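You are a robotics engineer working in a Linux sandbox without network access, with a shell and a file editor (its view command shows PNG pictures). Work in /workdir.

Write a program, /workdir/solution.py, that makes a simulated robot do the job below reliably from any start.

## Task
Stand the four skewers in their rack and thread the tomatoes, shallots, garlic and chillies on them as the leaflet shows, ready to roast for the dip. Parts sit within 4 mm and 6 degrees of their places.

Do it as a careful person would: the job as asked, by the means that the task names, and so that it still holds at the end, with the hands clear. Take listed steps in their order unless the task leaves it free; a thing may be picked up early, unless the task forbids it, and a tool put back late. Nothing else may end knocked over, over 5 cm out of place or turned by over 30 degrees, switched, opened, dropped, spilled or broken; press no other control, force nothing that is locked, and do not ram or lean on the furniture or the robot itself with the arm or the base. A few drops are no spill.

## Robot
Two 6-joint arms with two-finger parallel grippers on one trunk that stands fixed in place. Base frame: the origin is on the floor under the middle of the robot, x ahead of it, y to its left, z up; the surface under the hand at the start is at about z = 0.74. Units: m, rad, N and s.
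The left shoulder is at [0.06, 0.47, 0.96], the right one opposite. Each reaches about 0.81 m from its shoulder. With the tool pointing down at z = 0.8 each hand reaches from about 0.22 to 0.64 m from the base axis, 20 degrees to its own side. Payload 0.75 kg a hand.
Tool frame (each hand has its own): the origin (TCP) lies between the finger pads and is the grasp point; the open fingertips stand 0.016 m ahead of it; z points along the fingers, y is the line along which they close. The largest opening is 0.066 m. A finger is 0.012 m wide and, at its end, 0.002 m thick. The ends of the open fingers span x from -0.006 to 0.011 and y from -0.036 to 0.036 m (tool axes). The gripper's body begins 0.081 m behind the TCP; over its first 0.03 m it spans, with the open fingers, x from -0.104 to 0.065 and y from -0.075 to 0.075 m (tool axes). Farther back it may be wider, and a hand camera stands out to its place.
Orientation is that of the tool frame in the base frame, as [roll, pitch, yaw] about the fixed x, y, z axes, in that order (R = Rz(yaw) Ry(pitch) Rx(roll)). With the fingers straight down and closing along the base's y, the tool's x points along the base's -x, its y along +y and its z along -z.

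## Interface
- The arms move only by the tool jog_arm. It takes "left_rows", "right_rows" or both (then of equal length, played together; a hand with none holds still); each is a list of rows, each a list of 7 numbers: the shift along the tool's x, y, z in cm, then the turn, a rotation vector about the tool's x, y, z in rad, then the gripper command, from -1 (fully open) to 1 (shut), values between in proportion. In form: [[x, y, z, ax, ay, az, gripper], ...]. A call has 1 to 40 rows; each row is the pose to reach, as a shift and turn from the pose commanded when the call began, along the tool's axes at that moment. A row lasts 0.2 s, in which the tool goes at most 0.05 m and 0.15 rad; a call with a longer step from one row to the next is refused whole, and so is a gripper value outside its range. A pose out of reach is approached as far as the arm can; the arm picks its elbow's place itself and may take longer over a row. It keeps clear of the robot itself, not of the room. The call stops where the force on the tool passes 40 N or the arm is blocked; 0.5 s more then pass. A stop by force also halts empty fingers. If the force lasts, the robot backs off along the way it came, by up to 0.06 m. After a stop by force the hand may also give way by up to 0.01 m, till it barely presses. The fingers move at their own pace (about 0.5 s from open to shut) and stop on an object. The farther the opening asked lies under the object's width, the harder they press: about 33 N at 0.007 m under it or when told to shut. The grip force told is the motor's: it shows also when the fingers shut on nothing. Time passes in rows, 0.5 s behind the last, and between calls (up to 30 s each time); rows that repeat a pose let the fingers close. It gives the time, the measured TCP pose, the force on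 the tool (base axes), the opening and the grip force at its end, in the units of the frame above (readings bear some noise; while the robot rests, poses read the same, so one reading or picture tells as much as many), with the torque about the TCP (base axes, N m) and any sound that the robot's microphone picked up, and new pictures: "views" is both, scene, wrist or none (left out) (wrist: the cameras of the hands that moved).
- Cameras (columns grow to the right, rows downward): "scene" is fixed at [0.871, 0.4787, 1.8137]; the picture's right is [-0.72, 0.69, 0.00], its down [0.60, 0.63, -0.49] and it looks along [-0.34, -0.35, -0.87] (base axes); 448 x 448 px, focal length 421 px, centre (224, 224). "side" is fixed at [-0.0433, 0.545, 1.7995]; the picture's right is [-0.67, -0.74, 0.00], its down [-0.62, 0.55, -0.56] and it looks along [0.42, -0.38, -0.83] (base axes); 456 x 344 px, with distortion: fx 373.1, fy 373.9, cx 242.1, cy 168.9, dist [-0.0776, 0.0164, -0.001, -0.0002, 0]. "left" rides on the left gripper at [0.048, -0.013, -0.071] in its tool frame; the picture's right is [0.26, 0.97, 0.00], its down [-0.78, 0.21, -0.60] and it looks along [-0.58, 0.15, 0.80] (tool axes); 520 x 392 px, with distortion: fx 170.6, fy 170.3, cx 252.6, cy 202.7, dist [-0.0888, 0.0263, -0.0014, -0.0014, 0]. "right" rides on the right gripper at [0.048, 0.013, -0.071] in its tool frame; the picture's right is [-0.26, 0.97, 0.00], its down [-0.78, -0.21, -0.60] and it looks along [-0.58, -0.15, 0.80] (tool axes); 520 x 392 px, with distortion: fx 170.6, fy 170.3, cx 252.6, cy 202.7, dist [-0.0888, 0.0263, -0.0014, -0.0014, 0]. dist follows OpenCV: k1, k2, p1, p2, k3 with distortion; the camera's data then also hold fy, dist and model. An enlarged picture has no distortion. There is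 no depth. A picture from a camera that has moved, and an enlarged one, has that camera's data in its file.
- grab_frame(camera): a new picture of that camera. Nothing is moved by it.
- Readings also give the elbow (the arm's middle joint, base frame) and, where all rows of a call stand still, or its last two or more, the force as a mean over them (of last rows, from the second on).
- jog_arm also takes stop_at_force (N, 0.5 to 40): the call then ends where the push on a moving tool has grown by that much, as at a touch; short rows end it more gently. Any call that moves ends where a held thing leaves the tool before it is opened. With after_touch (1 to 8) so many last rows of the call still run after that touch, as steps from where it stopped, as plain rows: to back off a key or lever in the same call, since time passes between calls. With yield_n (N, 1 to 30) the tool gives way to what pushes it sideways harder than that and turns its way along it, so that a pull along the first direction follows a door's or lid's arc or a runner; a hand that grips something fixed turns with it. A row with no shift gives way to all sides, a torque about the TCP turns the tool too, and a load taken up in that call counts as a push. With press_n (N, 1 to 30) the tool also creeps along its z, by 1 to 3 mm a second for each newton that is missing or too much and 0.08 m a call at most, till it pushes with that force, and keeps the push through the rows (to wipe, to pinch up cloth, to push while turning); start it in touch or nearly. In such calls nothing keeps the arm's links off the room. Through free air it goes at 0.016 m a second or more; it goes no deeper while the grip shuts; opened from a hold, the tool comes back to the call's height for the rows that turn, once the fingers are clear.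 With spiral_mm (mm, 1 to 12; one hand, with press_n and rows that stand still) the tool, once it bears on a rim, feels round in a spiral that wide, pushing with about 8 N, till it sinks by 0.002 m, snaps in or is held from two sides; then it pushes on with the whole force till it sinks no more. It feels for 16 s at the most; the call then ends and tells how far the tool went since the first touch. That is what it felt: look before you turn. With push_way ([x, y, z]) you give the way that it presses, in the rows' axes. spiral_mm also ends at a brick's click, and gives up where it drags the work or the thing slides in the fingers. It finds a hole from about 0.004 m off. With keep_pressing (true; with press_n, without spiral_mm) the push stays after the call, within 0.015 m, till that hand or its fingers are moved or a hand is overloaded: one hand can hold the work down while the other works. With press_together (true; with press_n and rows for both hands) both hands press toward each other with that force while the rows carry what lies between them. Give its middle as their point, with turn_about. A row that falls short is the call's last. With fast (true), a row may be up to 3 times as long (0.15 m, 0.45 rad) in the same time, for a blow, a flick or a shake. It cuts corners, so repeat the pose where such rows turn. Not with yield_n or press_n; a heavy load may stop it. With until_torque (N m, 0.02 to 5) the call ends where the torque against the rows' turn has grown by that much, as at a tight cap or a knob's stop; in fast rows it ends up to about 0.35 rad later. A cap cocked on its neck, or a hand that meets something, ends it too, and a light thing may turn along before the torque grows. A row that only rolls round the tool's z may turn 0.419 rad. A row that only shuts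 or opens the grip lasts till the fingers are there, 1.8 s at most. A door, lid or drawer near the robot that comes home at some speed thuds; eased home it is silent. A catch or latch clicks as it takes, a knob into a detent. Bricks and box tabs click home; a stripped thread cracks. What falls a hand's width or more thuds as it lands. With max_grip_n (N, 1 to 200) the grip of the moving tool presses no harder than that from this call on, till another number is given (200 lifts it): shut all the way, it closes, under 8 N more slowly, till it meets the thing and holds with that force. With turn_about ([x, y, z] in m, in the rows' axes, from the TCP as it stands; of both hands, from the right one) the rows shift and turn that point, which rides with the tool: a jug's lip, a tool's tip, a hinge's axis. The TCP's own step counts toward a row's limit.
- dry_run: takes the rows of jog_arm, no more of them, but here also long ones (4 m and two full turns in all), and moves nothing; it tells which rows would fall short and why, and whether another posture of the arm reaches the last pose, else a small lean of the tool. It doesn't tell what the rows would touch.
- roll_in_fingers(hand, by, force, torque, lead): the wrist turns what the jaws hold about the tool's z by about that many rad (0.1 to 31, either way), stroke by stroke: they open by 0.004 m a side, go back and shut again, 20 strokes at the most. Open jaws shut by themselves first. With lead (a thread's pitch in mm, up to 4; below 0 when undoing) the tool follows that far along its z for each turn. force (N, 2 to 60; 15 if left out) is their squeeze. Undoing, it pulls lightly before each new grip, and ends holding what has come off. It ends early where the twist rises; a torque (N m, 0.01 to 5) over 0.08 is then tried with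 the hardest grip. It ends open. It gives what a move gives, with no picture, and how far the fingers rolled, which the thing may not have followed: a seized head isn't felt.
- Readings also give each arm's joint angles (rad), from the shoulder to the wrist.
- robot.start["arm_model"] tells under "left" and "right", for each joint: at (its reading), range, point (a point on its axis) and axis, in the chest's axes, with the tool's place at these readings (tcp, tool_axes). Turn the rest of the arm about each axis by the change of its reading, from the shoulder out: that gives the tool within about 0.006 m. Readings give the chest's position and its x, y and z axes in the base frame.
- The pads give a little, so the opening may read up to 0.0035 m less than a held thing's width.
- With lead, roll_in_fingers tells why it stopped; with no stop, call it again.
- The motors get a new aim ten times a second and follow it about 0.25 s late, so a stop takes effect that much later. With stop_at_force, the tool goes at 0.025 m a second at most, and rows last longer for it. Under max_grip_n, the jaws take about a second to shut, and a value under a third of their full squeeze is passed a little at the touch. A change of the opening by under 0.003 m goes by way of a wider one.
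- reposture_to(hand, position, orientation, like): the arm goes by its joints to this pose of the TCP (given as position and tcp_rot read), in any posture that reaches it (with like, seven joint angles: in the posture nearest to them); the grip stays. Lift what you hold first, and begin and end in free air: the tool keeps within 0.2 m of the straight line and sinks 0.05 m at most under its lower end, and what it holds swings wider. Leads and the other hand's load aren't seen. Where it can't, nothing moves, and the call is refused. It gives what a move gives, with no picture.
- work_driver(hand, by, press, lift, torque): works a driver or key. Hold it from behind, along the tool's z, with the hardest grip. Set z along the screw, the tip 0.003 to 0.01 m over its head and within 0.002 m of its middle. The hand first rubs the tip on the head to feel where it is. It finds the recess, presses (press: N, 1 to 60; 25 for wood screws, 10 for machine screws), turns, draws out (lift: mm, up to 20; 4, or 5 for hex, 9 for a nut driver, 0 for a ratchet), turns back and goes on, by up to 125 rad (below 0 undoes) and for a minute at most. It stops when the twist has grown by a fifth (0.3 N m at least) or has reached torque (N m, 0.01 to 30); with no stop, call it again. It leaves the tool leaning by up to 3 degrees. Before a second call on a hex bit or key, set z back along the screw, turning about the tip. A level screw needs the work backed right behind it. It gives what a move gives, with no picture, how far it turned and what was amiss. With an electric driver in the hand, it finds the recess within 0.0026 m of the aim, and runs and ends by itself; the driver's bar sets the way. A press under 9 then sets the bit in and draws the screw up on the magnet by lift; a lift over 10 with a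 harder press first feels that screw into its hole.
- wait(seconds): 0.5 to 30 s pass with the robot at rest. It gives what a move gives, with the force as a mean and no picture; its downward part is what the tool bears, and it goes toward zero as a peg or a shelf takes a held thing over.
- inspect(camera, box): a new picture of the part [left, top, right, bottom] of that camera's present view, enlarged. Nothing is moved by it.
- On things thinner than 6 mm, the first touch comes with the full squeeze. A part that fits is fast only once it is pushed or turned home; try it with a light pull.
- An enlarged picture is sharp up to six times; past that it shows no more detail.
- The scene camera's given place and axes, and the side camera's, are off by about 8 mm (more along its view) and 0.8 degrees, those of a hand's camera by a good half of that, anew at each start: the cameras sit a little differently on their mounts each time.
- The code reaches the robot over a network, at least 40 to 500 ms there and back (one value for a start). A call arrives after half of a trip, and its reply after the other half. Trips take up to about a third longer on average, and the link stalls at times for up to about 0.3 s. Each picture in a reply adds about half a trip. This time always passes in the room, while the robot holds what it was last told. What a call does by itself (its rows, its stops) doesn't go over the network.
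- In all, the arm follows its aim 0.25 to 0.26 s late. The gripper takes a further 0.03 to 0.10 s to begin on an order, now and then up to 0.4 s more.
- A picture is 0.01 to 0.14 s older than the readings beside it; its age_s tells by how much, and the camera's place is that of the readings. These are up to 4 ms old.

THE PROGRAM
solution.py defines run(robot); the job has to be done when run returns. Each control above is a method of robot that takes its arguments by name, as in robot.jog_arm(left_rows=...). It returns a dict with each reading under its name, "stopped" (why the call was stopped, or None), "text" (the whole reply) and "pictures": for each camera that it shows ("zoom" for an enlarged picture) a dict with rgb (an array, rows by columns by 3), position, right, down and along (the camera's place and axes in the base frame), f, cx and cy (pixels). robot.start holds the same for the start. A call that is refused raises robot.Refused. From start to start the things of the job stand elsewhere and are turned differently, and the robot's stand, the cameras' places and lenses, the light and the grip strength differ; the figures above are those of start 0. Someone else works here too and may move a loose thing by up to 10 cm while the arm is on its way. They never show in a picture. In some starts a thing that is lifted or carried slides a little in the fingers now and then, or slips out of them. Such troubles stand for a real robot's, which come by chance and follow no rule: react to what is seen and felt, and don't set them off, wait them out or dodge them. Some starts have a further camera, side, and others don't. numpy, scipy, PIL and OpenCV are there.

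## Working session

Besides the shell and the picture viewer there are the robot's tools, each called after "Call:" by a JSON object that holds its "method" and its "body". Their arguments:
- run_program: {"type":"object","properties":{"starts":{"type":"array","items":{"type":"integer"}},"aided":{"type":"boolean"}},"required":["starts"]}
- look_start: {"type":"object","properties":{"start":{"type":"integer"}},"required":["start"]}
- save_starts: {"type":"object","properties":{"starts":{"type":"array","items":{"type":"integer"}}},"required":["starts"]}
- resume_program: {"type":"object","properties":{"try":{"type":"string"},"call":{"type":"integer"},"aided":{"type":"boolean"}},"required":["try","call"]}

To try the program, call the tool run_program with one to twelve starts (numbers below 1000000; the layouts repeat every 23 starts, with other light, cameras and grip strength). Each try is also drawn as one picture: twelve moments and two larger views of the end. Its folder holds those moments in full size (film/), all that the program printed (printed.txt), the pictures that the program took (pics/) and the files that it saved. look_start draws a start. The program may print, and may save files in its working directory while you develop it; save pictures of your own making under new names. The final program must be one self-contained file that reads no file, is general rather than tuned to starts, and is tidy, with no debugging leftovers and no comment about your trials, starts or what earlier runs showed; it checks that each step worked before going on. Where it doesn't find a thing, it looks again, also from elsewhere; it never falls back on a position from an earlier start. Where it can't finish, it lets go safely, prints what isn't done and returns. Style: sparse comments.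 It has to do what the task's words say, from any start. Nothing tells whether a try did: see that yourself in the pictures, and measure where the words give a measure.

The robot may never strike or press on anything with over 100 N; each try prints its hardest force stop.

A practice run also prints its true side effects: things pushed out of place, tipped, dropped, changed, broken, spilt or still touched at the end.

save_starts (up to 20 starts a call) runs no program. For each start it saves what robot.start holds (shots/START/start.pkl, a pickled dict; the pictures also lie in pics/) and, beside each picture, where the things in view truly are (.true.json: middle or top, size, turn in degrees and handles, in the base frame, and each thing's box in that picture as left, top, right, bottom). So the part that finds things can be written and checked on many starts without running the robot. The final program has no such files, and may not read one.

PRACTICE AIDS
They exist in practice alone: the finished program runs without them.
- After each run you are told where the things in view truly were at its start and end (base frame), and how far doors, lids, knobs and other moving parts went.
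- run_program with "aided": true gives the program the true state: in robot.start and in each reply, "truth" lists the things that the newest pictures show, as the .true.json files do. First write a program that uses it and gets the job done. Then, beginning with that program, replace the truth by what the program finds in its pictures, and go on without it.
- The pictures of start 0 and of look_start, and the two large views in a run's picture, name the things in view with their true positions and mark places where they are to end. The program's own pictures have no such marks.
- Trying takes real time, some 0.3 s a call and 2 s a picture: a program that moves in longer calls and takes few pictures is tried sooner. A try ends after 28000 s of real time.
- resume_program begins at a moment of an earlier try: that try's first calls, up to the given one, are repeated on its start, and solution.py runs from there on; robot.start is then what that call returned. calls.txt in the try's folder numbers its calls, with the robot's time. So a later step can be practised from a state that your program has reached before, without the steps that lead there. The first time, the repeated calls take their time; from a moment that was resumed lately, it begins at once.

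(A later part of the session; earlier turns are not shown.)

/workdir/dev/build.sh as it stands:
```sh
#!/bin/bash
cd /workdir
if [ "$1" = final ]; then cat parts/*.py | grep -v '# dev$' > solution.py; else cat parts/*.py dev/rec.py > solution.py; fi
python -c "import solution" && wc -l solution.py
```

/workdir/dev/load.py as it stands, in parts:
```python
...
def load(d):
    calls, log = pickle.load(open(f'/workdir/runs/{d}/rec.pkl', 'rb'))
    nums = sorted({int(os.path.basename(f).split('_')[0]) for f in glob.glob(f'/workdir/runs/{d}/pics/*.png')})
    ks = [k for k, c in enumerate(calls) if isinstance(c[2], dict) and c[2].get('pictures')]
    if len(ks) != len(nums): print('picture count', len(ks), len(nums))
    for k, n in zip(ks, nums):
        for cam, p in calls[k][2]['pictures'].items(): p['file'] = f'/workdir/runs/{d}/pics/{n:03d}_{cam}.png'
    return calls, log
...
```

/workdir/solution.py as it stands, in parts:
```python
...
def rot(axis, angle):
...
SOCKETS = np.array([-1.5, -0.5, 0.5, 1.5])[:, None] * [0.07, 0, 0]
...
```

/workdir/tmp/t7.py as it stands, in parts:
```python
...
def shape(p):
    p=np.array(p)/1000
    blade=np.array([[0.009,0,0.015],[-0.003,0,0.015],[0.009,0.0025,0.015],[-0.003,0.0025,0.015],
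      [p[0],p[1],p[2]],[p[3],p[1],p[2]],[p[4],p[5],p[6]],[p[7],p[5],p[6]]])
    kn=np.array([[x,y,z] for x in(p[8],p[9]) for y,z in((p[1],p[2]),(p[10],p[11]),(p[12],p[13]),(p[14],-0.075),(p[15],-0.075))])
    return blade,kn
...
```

```bash
cd /workdir; ls runs runs/013* pics tmp tools dev | head -150; cat dev/frames.py; cat tmp/t16.py
```

```text
dev:
build.sh
ed.py
frames.py
load.py
rec.py
replay.py

pics:

runs:
002_start0
003_start5
004_start0
005_start0
006_start0
007_start0
008_start0
009_start0
009_start12
009_start6
009_start9
010_start9
011_start0
011_start12
011_start14
011_start18
011_start2
011_start3
011_start5
011_start8
012_start0
012_start14
012_start3
013_start0
013_start14
013_start3

runs/013_start0:
calls.txt
film
film.png
log.txt
pics
printed.txt
rec.pkl
solution.py

runs/013_start14:
calls.txt
film
film.png
log.txt
pics
printed.txt
rec.pkl
solution.py

runs/013_start3:
calls.txt
film
film.png
log.txt
pics
printed.txt
rec.pkl
solution.py

tmp:
a.png
b.png
c.png
cache.py
cal.py
cal2.py
cal_0.pkl
cal_12.pkl
cal_14.pkl
cal_18.pkl
cal_2.pkl
cal_3.pkl
cal_5.pkl
cal_8.pkl
col.py
e1.py
e2.py
e3.py
e4.py
e5.py
e6.py
ev1.py
ev2.py
g.txt
o1.txt
o2.txt
rect.py
s_chilli.png
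s_chilli7.75.png
s_chilli8.5.png
s_garlic.png
s_shallot.png
s_tomato.png
sh1.py
sh2.py
sh3.py
sh4.py
shape.py
shape_chilli.pkl
shape_garlic.pkl
shape_shallot.pkl
shape_tomato.pkl
show.py
stat.py
t1.py
t10.py
t11.py
t12.py
t13.py
t14.py
t15.py
t16.py
t17.py
t2.py
t3.py
t4.py
t5.py
t6.py
t7.py
t8.py
t9.py

tools:
lib0.py
mont.py
plot.py
"""Rebuilds the views of a recorded run with the current parts; draws traced fits: frames.py RUN k1 k2 ..."""
import sys; sys.path.insert(0,'/workdir/dev'); sys.path.insert(0,'/workdir/tools')
from load import *; from mont import mont
G=lib(); G['note']=lambda *a:None; G['trace']=lambda *a:None; G['LOG']=[]
class Run:
    def __init__(s,d):
        s.d=d; s.calls,s.log=load(d); rb=Fake(s.calls)
        s.arms={k:G['Arm'](rb,k) for k in ('left','right')}
        cal=[l for l in s.log if l[0]=='cal'][0]; s.cal=cal
        for a,e in zip(s.arms.values(),cal[1]): a.errors=e
        for side,a in s.arms.items():
            ks=[k for k,c in enumerate(s.calls) if c[0]=='grab_frame' and c[1]['camera']==side][:12]
            a.white=G['grey_point']([s.view(k) for k in ks])
        s.traces=[(l[1],l[0],G['Fit'](*l[2]),G['Pose'](*l[3])) for l in s.log if l[0]!='cal' and len(l)==4]
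    def view(s,k): return view_of(G,s.arms,s.calls,k,s.calls[k][1]['camera'])
    def frame(s,t):
        v=s.view(t[0]); return v.in_tool() if t[1].startswith('load') else v
def kind_of(tag):
    return {k.name:k for k in (*G['KINDS'],G['SKEWER'])}.get(tag.split()[-1])
def parts_of(tag):
    return kind_of(tag).parts if kind_of(tag) else [G['RACK_PLATE']]+G['RACK_RINGS']
def draw(view,parts,poses,gamma=0.7,mask=True):
    im=((view.rgb[...,::-1]/255.)**gamma*255).astype(np.uint8).copy()
    if mask: cv2.drawContours(im,cv2.findContours(view.hidden.astype(np.uint8),cv2.RETR_LIST,cv2.CHAIN_APPROX_NONE)[0],-1,(255,128,0),1)
    for pose,c in zip(poses[::-1],((0,255,0),(0,255,255))):
        for part in parts:
            for u in view.project(G['silhouette'](view,pose[0]+part.points@pose[1].T,part.count)[0]):
                if np.abs(u).max()<2000: cv2.circle(im,tuple((u*8).round().astype(int)),8,c,-1,cv2.LINE_AA,3)
    return im
def show(run,ks,out='/workdir/tmp/a.png',cols=3,scale=1.0):
    ims=[];names=[]
    for k in ks:
        ts=[t for t in run.traces if t[0]==k]
        if ts:
            t=ts[-1]; ims.append(draw(run.frame(t),parts_of(t[1]),[t[2]])); names.append('%d %s %.2f'%(k,t[1],t[2].score))
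        else: ims.append(draw(run.view(k),[],[])); names.append(str(k))
    mont(ims,out,cols,scale,names)
def why(view,parts,pose):
    """green: good edge; red: none near; blue: near but weak"""
    im=draw(view,[],[])
    for part in parts:
        pts,along=G['silhouette'](view,pose[0]+part.points@pose[1].T,part.count); keep=view.sees(pts)
        if part.behind is not None:
            cover=cv2.convexHull(view.flat(pose[0]+part.behind@pose[1].T).astype(np.float32))
            keep&=[cv2.pointPolygonTest(cover,p,True)<-0.005 for p in view.flat(pts).tolist()]
        e=G['measure']([view],[part],pose[0],pose[1],np.zeros(3),np.array([3e-4]*3+[0]*3))
        if not e: continue
        near=np.abs(e[1])<1.5*e[3][:,None]; st=(e[2]*near).max(1)
        for u,s in zip(view.project(pts[keep]),st):
            cv2.circle(im,tuple((u*8).round().astype(int)),14,(0,255,0) if s>0.2 else (255,100,0) if s>0.03 else (0,0,255),-1,cv2.LINE_AA,3)
    return im
if __name__=='__main__': show(Run(sys.argv[1]),[int(a) for a in sys.argv[2:]])
import sys; sys.path.insert(0,'/workdir/dev')
from load import *
calls,log=load(sys.argv[1]); x,y=float(sys.argv[2]),float(sys.argv[3])
last={}
for k,(n,kw,r) in enumerate(calls):
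    if isinstance(r,dict) and r.get('truth') and k>60:
        for t in r['truth']:
            p=t['centre']
            if abs(p[0]-x)<0.02 and abs(p[1]-y)<0.02 and p[2]>0.79:
                row=(p,t['yaw'],t['tilt'])
                if last.get(t['name'])!=row: print(k,kw['_by'][1],t['name'],row); last[t['name']]=row
```

View /workdir/start0/pics/000_scene.png

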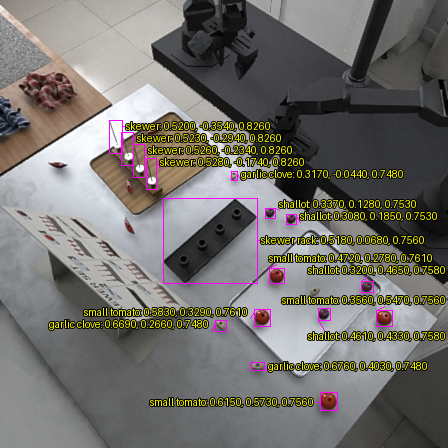

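```bash
cd /workdir; for d in runs/002* runs/003* runs/004* runs/005*; do echo $d; cat $d/calls.txt | cut -c1-140 | head -24; ls $d/pics | grep png | tr '\n' ' '; echo; done; cat tmp/rect.py | head -40
```

```text
runs/002_start0
1 0.1 s inspect
2 0.3 s inspect
3 0.6 s inspect
4 0.8 s inspect
5 1.1 s inspect
6 1.3 s inspect
7 1.5 s inspect
8 1.8 s inspect
000_left.png 000_right.png 000_scene.png 000_side.png 001_zoom.png 002_zoom.png 003_zoom.png 004_zoom.png 005_zoom.png 006_zoom.png 007_zoom.png 008_zoom.png 
runs/003_start5
1 0.1 s inspect
2 0.1 s inspect
3 0.2 s inspect
4 0.3 s inspect
5 0.3 s inspect
6 0.4 s inspect
000_left.png 000_right.png 000_scene.png 000_side.png 001_zoom.png 002_zoom.png 003_zoom.png 004_zoom.png 005_zoom.png 006_zoom.png 
runs/004_start0
1 0.8 s jog_arm
2 3.3 s jog_arm
3 6.1 s jog_arm
4 7.1 s jog_arm
5 8.0 s jog_arm
6 8.8 s jog_arm
7 9.7 s jog_arm
8 10.5 s jog_arm
9 11.4 s jog_arm
10 12.2 s jog_arm
11 13.1 s jog_arm
12 14.0 s jog_arm
13 14.8 s jog_arm
14 15.7 s jog_arm
15 16.5 s jog_arm
16 17.4 s jog_arm
17 18.2 s jog_arm
18 19.1 s jog_arm
19 20.0 s jog_arm
20 20.8 s jog_arm
21 21.6 s jog_arm
22 22.5 s jog_arm
23 23.4 s jog_arm
24 24.2 s jog_arm
000_left.png 000_right.png 000_scene.png 000_side.png 003_right.png 003_scene.png 047_left.png 048_left.png 051_left.png 052_left.png 
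runs/005_start0
1 2.8 s jog_arm
2 5.1 s jog_arm
3 7.3 s jog_arm
4 7.7 s inspect
5 7.9 s inspect
6 8.1 s inspect
7 8.3 s inspect
8 8.6 s inspect
9 8.8 s inspect
10 9.0 s inspect
11 11.6 s jog_arm
12 13.8 s jog_arm
13 17.5 s jog_arm
14 17.8 s inspect
15 19.7 s jog_arm
16 19.9 s inspect
17 23.4 s jog_arm
18 23.6 s inspect
19 27.1 s jog_arm
20 30.9 s jog_arm
21 32.5 s jog_arm
22 33.5 s jog_arm
23 35.7 s jog_arm
24 37.7 s jog_arm
000_left.png 000_right.png 000_scene.png 000_side.png 004_right.png 004_scene.png 005_zoom.png 006_zoom.png 007_zoom.png 008_zoom.png 009_zoom.png 010_zoom.png 011_zoom.png 015_left.png 015_scene.png 016_zoom.png 018_zoom.png 021_zoom.png 023_left.png 023_scene.png 024_left.png 024_scene.png 025_left.png 025_scene.png 026_left.png 026_scene.png 027_left.png 027_scene.png 
import cv2,numpy as np,json,glob
d='runs/005_start0/pics/'
def load(n):
    j=json.load(open(d+n+'.json')); j={k:np.array(v) if isinstance(v,list) else v for k,v in j.items()}; j['im']=cv2.imread(d+n+'.png'); return j
def K(p): return np.array([[p['f'],0,p['cx']],[0,p['f'],p['cy']],[0,0,1]])
p=load('005_zoom')
# rack rectangle corners in "from above" (picture is upside down)
src=np.array([[1380-936,294],[1071-936,276]])/0.9
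g=cv2.cvtColor(p['im'],cv2.COLOR_BGR2GRAY)
p6=load('006_zoom')
c=np.array([[1380-936,294],[1339-936,194],[1071-936,276]])/0.9
# use the full picture for the plane: fit from panel corners
pts=np.array([[1380-936,294],[1339-936,194],[1071-936,276]])/0.9
full=load('004_right')
# leaflet outer corners in the full picture
cv2.imwrite('tmp/b.png',cv2.resize(full['im'],None,fx=3,fy=3,interpolation=cv2.INTER_CUBIC))
# plane normal from rectangle constraint: search normal so that the rack has right angles and aspect 0.29:0.09
from scipy.optimize import least_squares
rays=(np.linalg.inv(K(p))@np.c_[pts,np.ones(3)].T).T
def P(x): 
    n=np.array([x[0],x[1],1]); return rays/(rays@n)[:,None],n
def res(x):
    Q,n=P(x); a=Q[0]-Q[1]; b=Q[2]-Q[1]
    return [a@b/np.linalg.norm(a)/np.linalg.norm(b), np.linalg.norm(a)/np.linalg.norm(b)-0.09/0.29]
for x0 in ([0,0],[0.5,-0.5],[-0.5,-.5],[0.5,0.5]):
    s=least_squares(res,x0); Q,n=P(s.x); print(s.x,s.cost, -(n[0]*p['right']+n[1]*p['down']+n[2]*p['along'])/np.linalg.norm(n))
best=None
for x0 in ([0,0],[0.5,-0.5],[-0.5,-.5],[0.5,0.5]):
    s=least_squares(res,x0); Q,n=P(s.x); N=-(n[0]*p['right']+n[1]*p['down']+n[2]*p['along'])/np.linalg.norm(n)
    if best is None or abs(N[1])<best[0]: best=(abs(N[1]),Q)
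Q=best[1]
ex=Q[2]-Q[1]; ey=Q[1]-Q[0]; ey*=np.linalg.norm(ex)/np.linalg.norm(ey)
S=420
out=np.zeros((800,1900,3),np.uint8)
for nme in ['011_zoom','010_zoom','005_zoom','006_zoom','007_zoom','008_zoom','009_zoom']:
    q=load(nme)
    H=K(q)@np.c_[ex/S,ey/S,Q[0]-ex*1420/S-ey*450/S]
    w=cv2.warpPerspective(q['im'],H,(1900,800),flags=cv2.INTER_CUBIC|cv2.WARP_INVERSE_MAP)
    m=cv2.erode((w.sum(2)>0).astype(np.uint8),np.ones((9,9)))>0; out[m]=w[m]
cv2.imwrite('tmp/a.png',out)
```

```bash
cd /workdir; python tmp/rect.py >/dev/null; python -c "
import cv2
a=cv2.imread('tmp/a.png'); print(a.shape); cv2.imwrite('tmp/b.png',cv2.resize(a,None,fx=0.85,fy=0.85,interpolation=cv2.INTER_AREA))"
```

```text
(800, 1900, 3)
```

View /workdir/tmp/b.png

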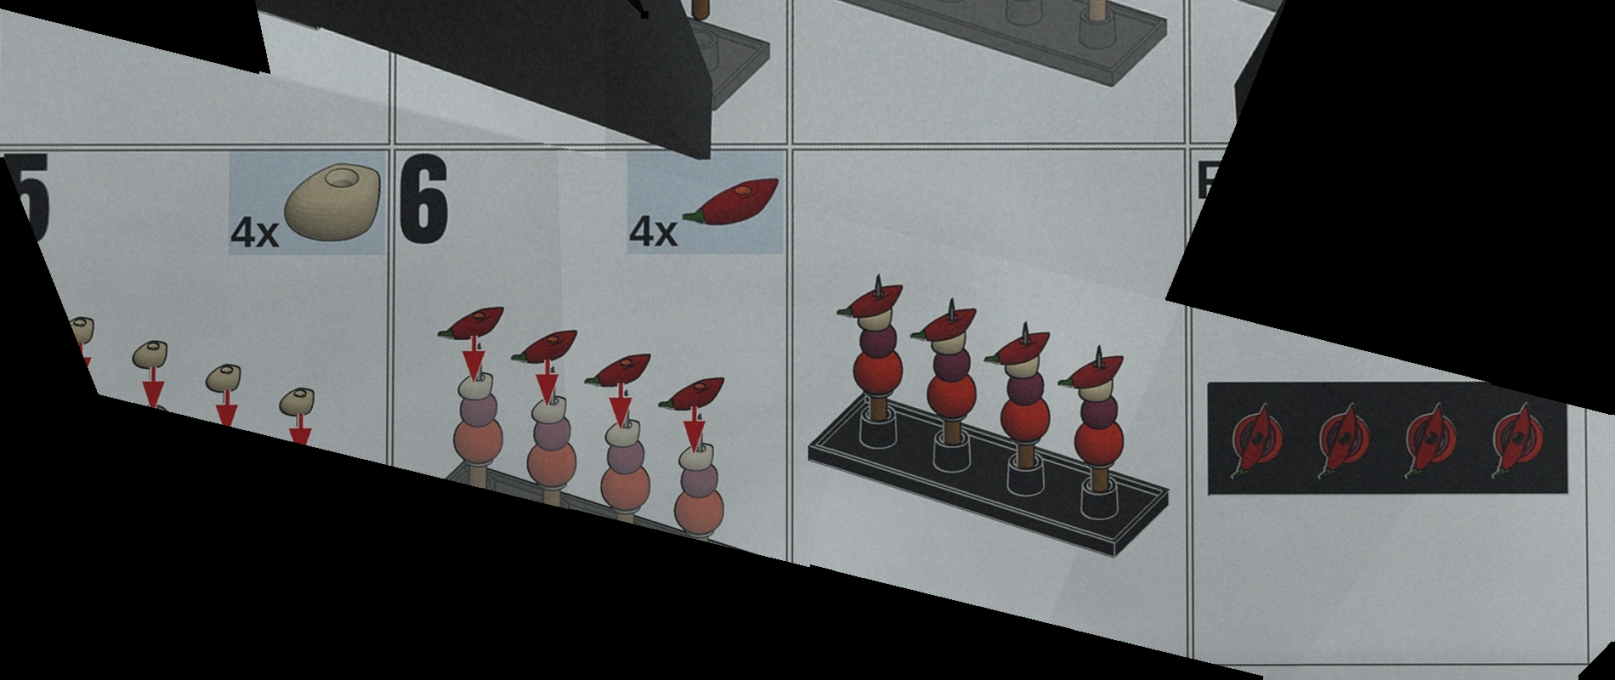

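```bash
cd /workdir; dev/build.sh; cat > tmp/leaf.py <<'EOF'
import cv2,numpy as np,sys
sys.path.insert(0,'/workdir')
import solution as S
from scipy.optimize import least_squares
a=cv2.imread('tmp/a.png'); s=0.85
# finished view: rack top corners (px in b.png)
obs=np.array([[809,446],[1114,542],[1168,490],[864,398]])/s
P=np.array([[-.145,-.045,.0105],[.145,-.045,.0105],[.145,.045,.0105],[-.145,.045,.0105]])
tips=np.array([[878,274],[952,298],[1026,320],[1100,345]])/s
T=np.c_[S.SOCKETS[:,0],np.zeros(4),np.full(4,.17)]
def proj(x,p):
    az,el,k,u,v=x[:5]
    r=np.array([np.cos(az),np.sin(az),0]); f=np.array([-np.sin(az),np.cos(az),0]); up=np.array([0,0,1])*np.cos(el)+f*np.sin(el)
    return np.c_[u+k*p@r, v-k*p@up]
r=least_squares(lambda x:(proj(x,np.r_[P,T])-np.r_[obs,tips]).ravel(),[0.5,0.6,1400,1160,560])
print(np.degrees(r.x[:2]),r.x[2:],np.abs(r.fun).max())
np.save('tmp/leafcam.npy',r.x)
# callout of garlic
def fitcall(kind,box,mask_fn):
    x0,y0,x1,y1=[int(v/s) for v in box]; crop=cv2.resize(a[y0:y1,x0:x1],None,fx=4,fy=4,interpolation=cv2.INTER_CUBIC)
    m=mask_fn(crop.astype(float)).astype(np.uint8)
    m=cv2.morphologyEx(m,cv2.MORPH_CLOSE,np.ones((9,9),np.uint8))
    c=max(cv2.findContours(m,cv2.RETR_EXTERNAL,cv2.CHAIN_APPROX_NONE)[0],key=cv2.contourArea); h=cv2.convexHull(c)[:,0].astype(float)
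    ang=np.arange(72)*np.pi/36; D=np.c_[np.cos(ang),np.sin(ang)]; sup=(h@D.T).max(0)
    out=[]
    for yaw in range(0,360,5):
        p=proj(np.r_[r.x[:2],1,0,0],kind.points@S.rot(2,np.radians(yaw)).T); ms=(p@D.T).max(0)
        A=np.c_[ms,D]; sol=np.linalg.lstsq(A,sup,rcond=None)[0]; out.append((np.std(A@sol-sup)/sol[0]*1000,yaw,p*sol[0]+sol[1:]))
    out.sort(key=lambda o:o[0]); print(kind.name,[(round(o[0],2),o[1]) for o in out[:8]], 'at 70:',[round(o[0],2) for o in out if o[1] in(70,250)])
    for o,col in ((out[0],(0,255,0)),([o for o in out if o[1]==70][0],(255,0,255))):
        cv2.polylines(crop,[cv2.convexHull(o[2].astype(np.int32))],True,col,1)
    return crop
c1=fitcall(S.GARLIC,(280,156,386,250),lambda c:(c[...,2]-c[...,0]>8))
c2=fitcall(S.CHILLI,(676,160,784,250),lambda c:(c[...,2]-c[...,1]>25))
h=min(c1.shape[0],c2.shape[0]); cv2.imwrite('tmp/c.png',np.hstack([c1[:h],c2[:h]]))
EOF
python tmp/leaf.py
```

```text
1678 solution.py
[29.49679271 33.40633526] [1418.06734059 1163.38235294  564.63063882] 2.355318928357633
garlic [(np.float64(0.17), 70), (np.float64(0.3), 65), (np.float64(0.36), 75), (np.float64(0.57), 60), (np.float64(0.59), 80), (np.float64(0.81), 85), (np.float64(0.83), 55), (np.float64(0.96), 250)] at 70: [np.float64(0.17), np.float64(0.96)]
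chilli [(np.float64(0.37), 70), (np.float64(0.78), 65), (np.float64(0.88), 75), (np.float64(1.31), 250), (np.float64(1.47), 255), (np.float64(1.49), 60), (np.float64(1.5), 245), (np.float64(1.57), 80)] at 70: [np.float64(0.37), np.float64(1.31)]
```

View /workdir/tmp/c.png

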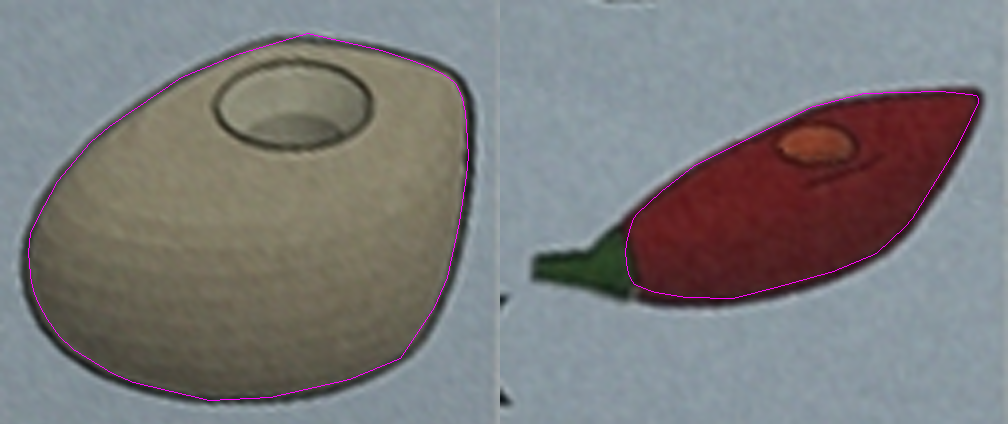

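```bash
cd /workdir; cat > tmp/leaf2.py <<'EOF'
import cv2,numpy as np,sys
sys.path.insert(0,'/workdir')
import solution as S
a=cv2.imread('tmp/a.png').astype(np.float32)
# average the four stacks seen from above
k=420/0.29
cs=[(1420+210+x*k,450+0.045*k) for x in S.SOCKETS[:,0]]
Z=10
ims=[cv2.warpAffine(a,np.array([[1/Z,0,cx-45],[0,1/Z,cy-45]]),(900,900),flags=cv2.INTER_CUBIC|cv2.WARP_INVERSE_MAP) for cx,cy in cs]
m=np.mean(ims[1:3],0); m=(np.clip(m/160,0,1)**0.7*255).astype(np.uint8)
m2=m.copy()
for kind,col in ((S.SHALLOT,(0,255,0)),(S.TOMATO,(255,255,0))):
    p=kind.points@S.rot(2,np.radians(70)).T
    cv2.polylines(m2,[cv2.convexHull((450+p[:,:2]*[1,-1]*k*Z).astype(np.int32))],True,col,1)
cv2.imwrite('tmp/c.png',cv2.resize(np.hstack([m,m2]),None,fx=0.7,fy=0.7,interpolation=cv2.INTER_AREA))
EOF
python tmp/leaf2.py
```

```text
(no output)
```

View /workdir/tmp/c.png

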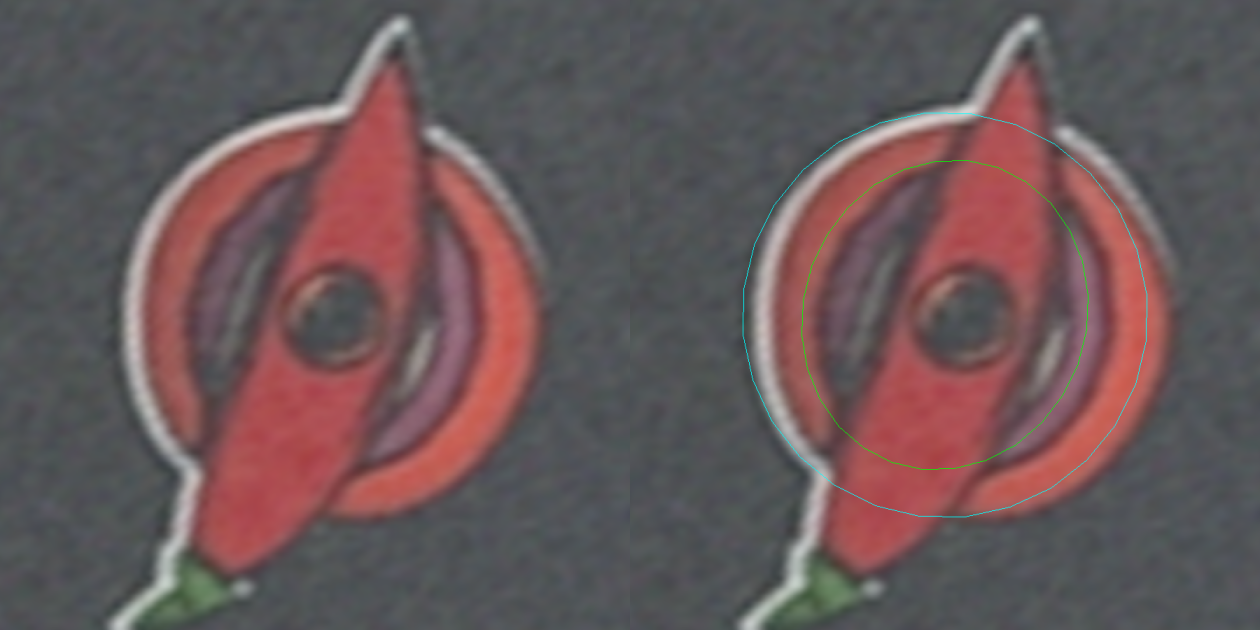

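```bash
cd /workdir
cat dev/ed.py; cat dev/load.py; python - <<'EOF'
import sys; sys.path.insert(0,'dev')
from load import *
calls,log=load('runs/013_start3')
for k,(n,kw,r) in enumerate(calls):
    if isinstance(r,dict) and r.get('stopped'): print(k,kw['_by'][:4],r['stopped'],r['left_grip_width'],r['right_grip_width'],r['text'][:300])
print(calls[100][2]['truth'][:3])
EOF
grep -n "shut" runs/013_start0/log.txt | head -30
```

```text
def sub(f,a,b,n=1):
    f='/workdir/parts/'+[x for x in __import__('os').listdir('/workdir/parts') if x.startswith(f)][0]
    s=open(f).read(); assert s.count(a)>=1,(f,a); open(f,'w').write(s.replace(a,b) if n==0 else s.replace(a,b,n))
def swap(f,start,end,b):
    f='/workdir/parts/'+[x for x in __import__('os').listdir('/workdir/parts') if x.startswith(f)][0]
    s=open(f).read(); i=s.index(start); j=s.index(end,i+1) if end else len(s); open(f,'w').write(s[:i]+b+s[j:])
import pickle, cv2, numpy as np, glob, os
np.set_printoptions(precision=4, suppress=True, linewidth=200)
def load(d):
    calls, log = pickle.load(open(f'/workdir/runs/{d}/rec.pkl', 'rb'))
    nums = sorted({int(os.path.basename(f).split('_')[0]) for f in glob.glob(f'/workdir/runs/{d}/pics/*.png')})
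    ks = [k for k, c in enumerate(calls) if isinstance(c[2], dict) and c[2].get('pictures')]
    if len(ks) != len(nums): print('picture count', len(ks), len(nums))
    for k, n in zip(ks, nums):
        for cam, p in calls[k][2]['pictures'].items(): p['file'] = f'/workdir/runs/{d}/pics/{n:03d}_{cam}.png'
    return calls, log
def picture(calls, k, cam=None):
    ps = calls[k][2]['pictures']; cam = cam or list(ps)[0]
    p = dict(ps[cam]); p['rgb'] = cv2.imread(p['file'])[..., ::-1].copy(); return p
def lib(*names):
    g={}
    for f in sorted(glob.glob('/workdir/parts/*.py')):
        if not names or os.path.basename(f)[:2] in names: exec(compile(open(f).read(),f,'exec'),g)
    return g
class Fake:
    def __init__(s,calls):
        s.start=dict(calls[0][2]); s.start['pictures']={c:picture(calls,0,c) for c in ('left','right')}
def view_of(G,arms,calls,k,side):
    a=arms[side]
    j=k
    while side+'_grip_width' not in calls[j][2]: j-=1
    a.read(calls[j][2]); return G['View'](a,picture(calls,k))
12:81   shut -1.8 2.3 4.0 [-0.5 -1.4 -1.7]
21:102   shut -0.227 2.6 4.0 [0.407 -0.123 -0.621]
30:127   shut 0.858 2.6 4.0 [1.9 0.3 0.9]
39:147   shut -0.639 2.6 4.0 [-0.1 -0.1 -1.1]
48:169   shut -1.4 36.2 40.0 [0.3 -2.3 -1.0]
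60:193   shut -1.6 36.5 39.8 [0.7 -0.9 -1.9]
71:216   shut -0.442 36.5 39.8 [0.67 -0.144 -0.743]
86:242   shut -0.341 36.5 40.0 [-2.6 -2.3 -1.4]
97:265   shut 0.447 27.0 28.3 [0.267 -0.492 -0.855]
110:289   shut 0.417 27.0 28.3 [0.038 -0.276 -0.0836]
126:319   shut -0.237 29.0 30.4 [1.4 0.1 -0.7]
139:349   shut -0.174 27.5 28.6 [0.548 -0.126 -0.869]
150:371   shut 0.473 19.1 20.4 [0.7 -0.4 -1.1]
161:394   shut -0.449 19.4 20.4 [-1.7 2.5 -3.1]
172:415   shut -0.453 19.1 20.4 [-2.4 0.3 -3.3]
183:439   shut -0.453 20.0 22.5 [0.6 0.8 -2.9]
194:462   shut -0.802 15.4 15.8 [0.2 -0.1 -1.7]
205:486   shut -0.237 15.4 15.8 [0.3 -1.1 -0.2]
216:512   shut -0.65 15.7 18.9 [1.0 0.1 -3.0]
227:537   shut 0.364 15.4 27.4 [0.655 -0.159 -0.846]
236:556   shut -0.562 15.4 15.8 [0.4 -1.0 -0.8]Traceback (most recent call last):
  File "<stdin>", line 3, in <module>
  File "/workdir/dev/load.py", line 4, in load
    calls, log = pickle.load(open(f'/workdir/runs/{d}/rec.pkl', 'rb'))
                             ~~~~^^^^^^^^^^^^^^^^^^^^^^^^^^^^^^^^^^^^
FileNotFoundError: [Errno 2] No such file or directory: '/workdir/runs/runs/013_start3/rec.pkl'
```

```bash
cd /workdir; python - <<'EOF'
import sys; sys.path.insert(0,'dev')
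from load import *
calls,log=load('013_start3')
for k,(n,kw,r) in enumerate(calls):
    if isinstance(r,dict) and r.get('stopped'):
        print(k,kw['_by'][:4],r['stopped'],r['left_grip_width'],r['right_grip_width'],r['text'][:400])
        for j in range(k-3,k+3): print(j,calls[j][1]['_by'][:3],len(calls[j][1].get('left_rows',calls[j][1].get('right_rows',[]))),*[calls[j][2].get(x) for x in ('clock','left_position','left_grip_width','right_grip_width','left_contact_force')],[(t['centre'],t['yaw']) for t in calls[j][2].get('truth',[]) if 'rack' in t['name']])
print(calls[100][2]['truth'][:2])
EOF
grep -n "rack" runs/013_start3/log.txt | head
```

```text
70 ['send', 'follow', 'draw_rack', 'place_rack'] stopped in row 21 (right hand): the held thing left the tool; the commanded pose is now the measured one 0.0661 0.0 clock: 108.6
left_position: [0.2454, 0.4681, 1.0764]
left_tcp_rot: [-3.14, -0.005, 3.14]
left_contact_force: [-0.6, -0.6, -0.4]
left_moment: [0.03, -0.03, 0.04]
left_grip_width: 0.0661
left_finger_force: 0.1
left_joint angles: [0.009, -0.569, 0.0, 2.035, 0.002, 1.682, 0.007]
left_elbow: [-0.052, 0.4709, 1.2451]
right_position: [0.3429, -0.0376, 0.7733]
right_tcp_rot: [3.138, 0.146, -2.571]
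right_c
67 ['send', 'follow', 'move'] 5 100.8 [0.2455, 0.4681, 1.0764] 0.0661 0.0502 [1.0, -0.6, -1.1] [([0.507, 0.032, 0.756], -90.0)]
68 ['send', 'follow', 'move'] 2 101.8 [0.2455, 0.4681, 1.0764] 0.0661 0.0502 [0.3, -0.6, -0.3] [([0.507, 0.032, 0.756], -90.0)]
69 ['send', 'set_opening', 'draw_rack'] 6 103.8 [0.2455, 0.4681, 1.0764] 0.0661 0.0277 [-0.1, -0.2, 0.0] [([0.507, 0.032, 0.756], -90.0)]
70 ['send', 'follow', 'draw_rack'] 21 108.6 [0.2454, 0.4681, 1.0764] 0.0661 0.0 [-0.6, -0.6, -0.4] [([0.431, 0.06, 0.756], -124.0)]
71 ['send', 'follow', 'draw_rack'] 2 109.6 [0.2454, 0.4681, 1.0764] 0.0661 0.0 [0.6, 0.3, -0.4] [([0.431, 0.06, 0.756], -124.0)]
72 ['send', 'rest', 'draw_rack'] 1 110.5 [0.2454, 0.4681, 1.0764] 0.0661 0.0 [0.8, -1.0, 0.5] [([0.431, 0.06, 0.756], -124.0)]
[{'name': 'skewer rack', 'centre': [0.431, 0.06, 0.756], 'size': [0.29, 0.09, 0.032], 'yaw': -124.0, 'tilt': 0, 'foot_top_z': [0.74, 0.772]}, {'name': 'skewer', 'centre': [0.519, -0.221, 0.826], 'size': [0.024, 0.024, 0.162], 'yaw': -93.0, 'tilt': 0, 'foot_top_z': [0.745, 0.907]}]
3:60 rack [0.514 0.0287 0.742] 90.1 [0.424 0.0224 0.742] 30.8 0
4:62     ~rack 0.88/296 [-0.7 -0.8 -1.4] [0 0 0]
5:69   rack grip right [-0.103 0 0.0324] 27.7
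7:76     ~rack 0.14/120 [1.6 7.0 0.0] [0.0 0.0 1.9]
8:76   rack now [0.437 0.0577 0.74] 55.9
10:76 rack [0.437 0.0577 0.74] 55.9 [0.391 0.0166 0.74] 46.2 1
18:92 rack [0.437 0.0577 0.74] 55.9 [0.391 0.0166 0.74] 46.2 0
19:95     ~rack 0.88/294 [-0.3 -0.8 -0.1] [-0.1 0 0.1]
20:101   rack grip right [-0.102 0 0.032] 27.0
22:108     ~rack 0.95/312 [-0.2 1.7 -0.1] [0.1 0.0 1.1]
```

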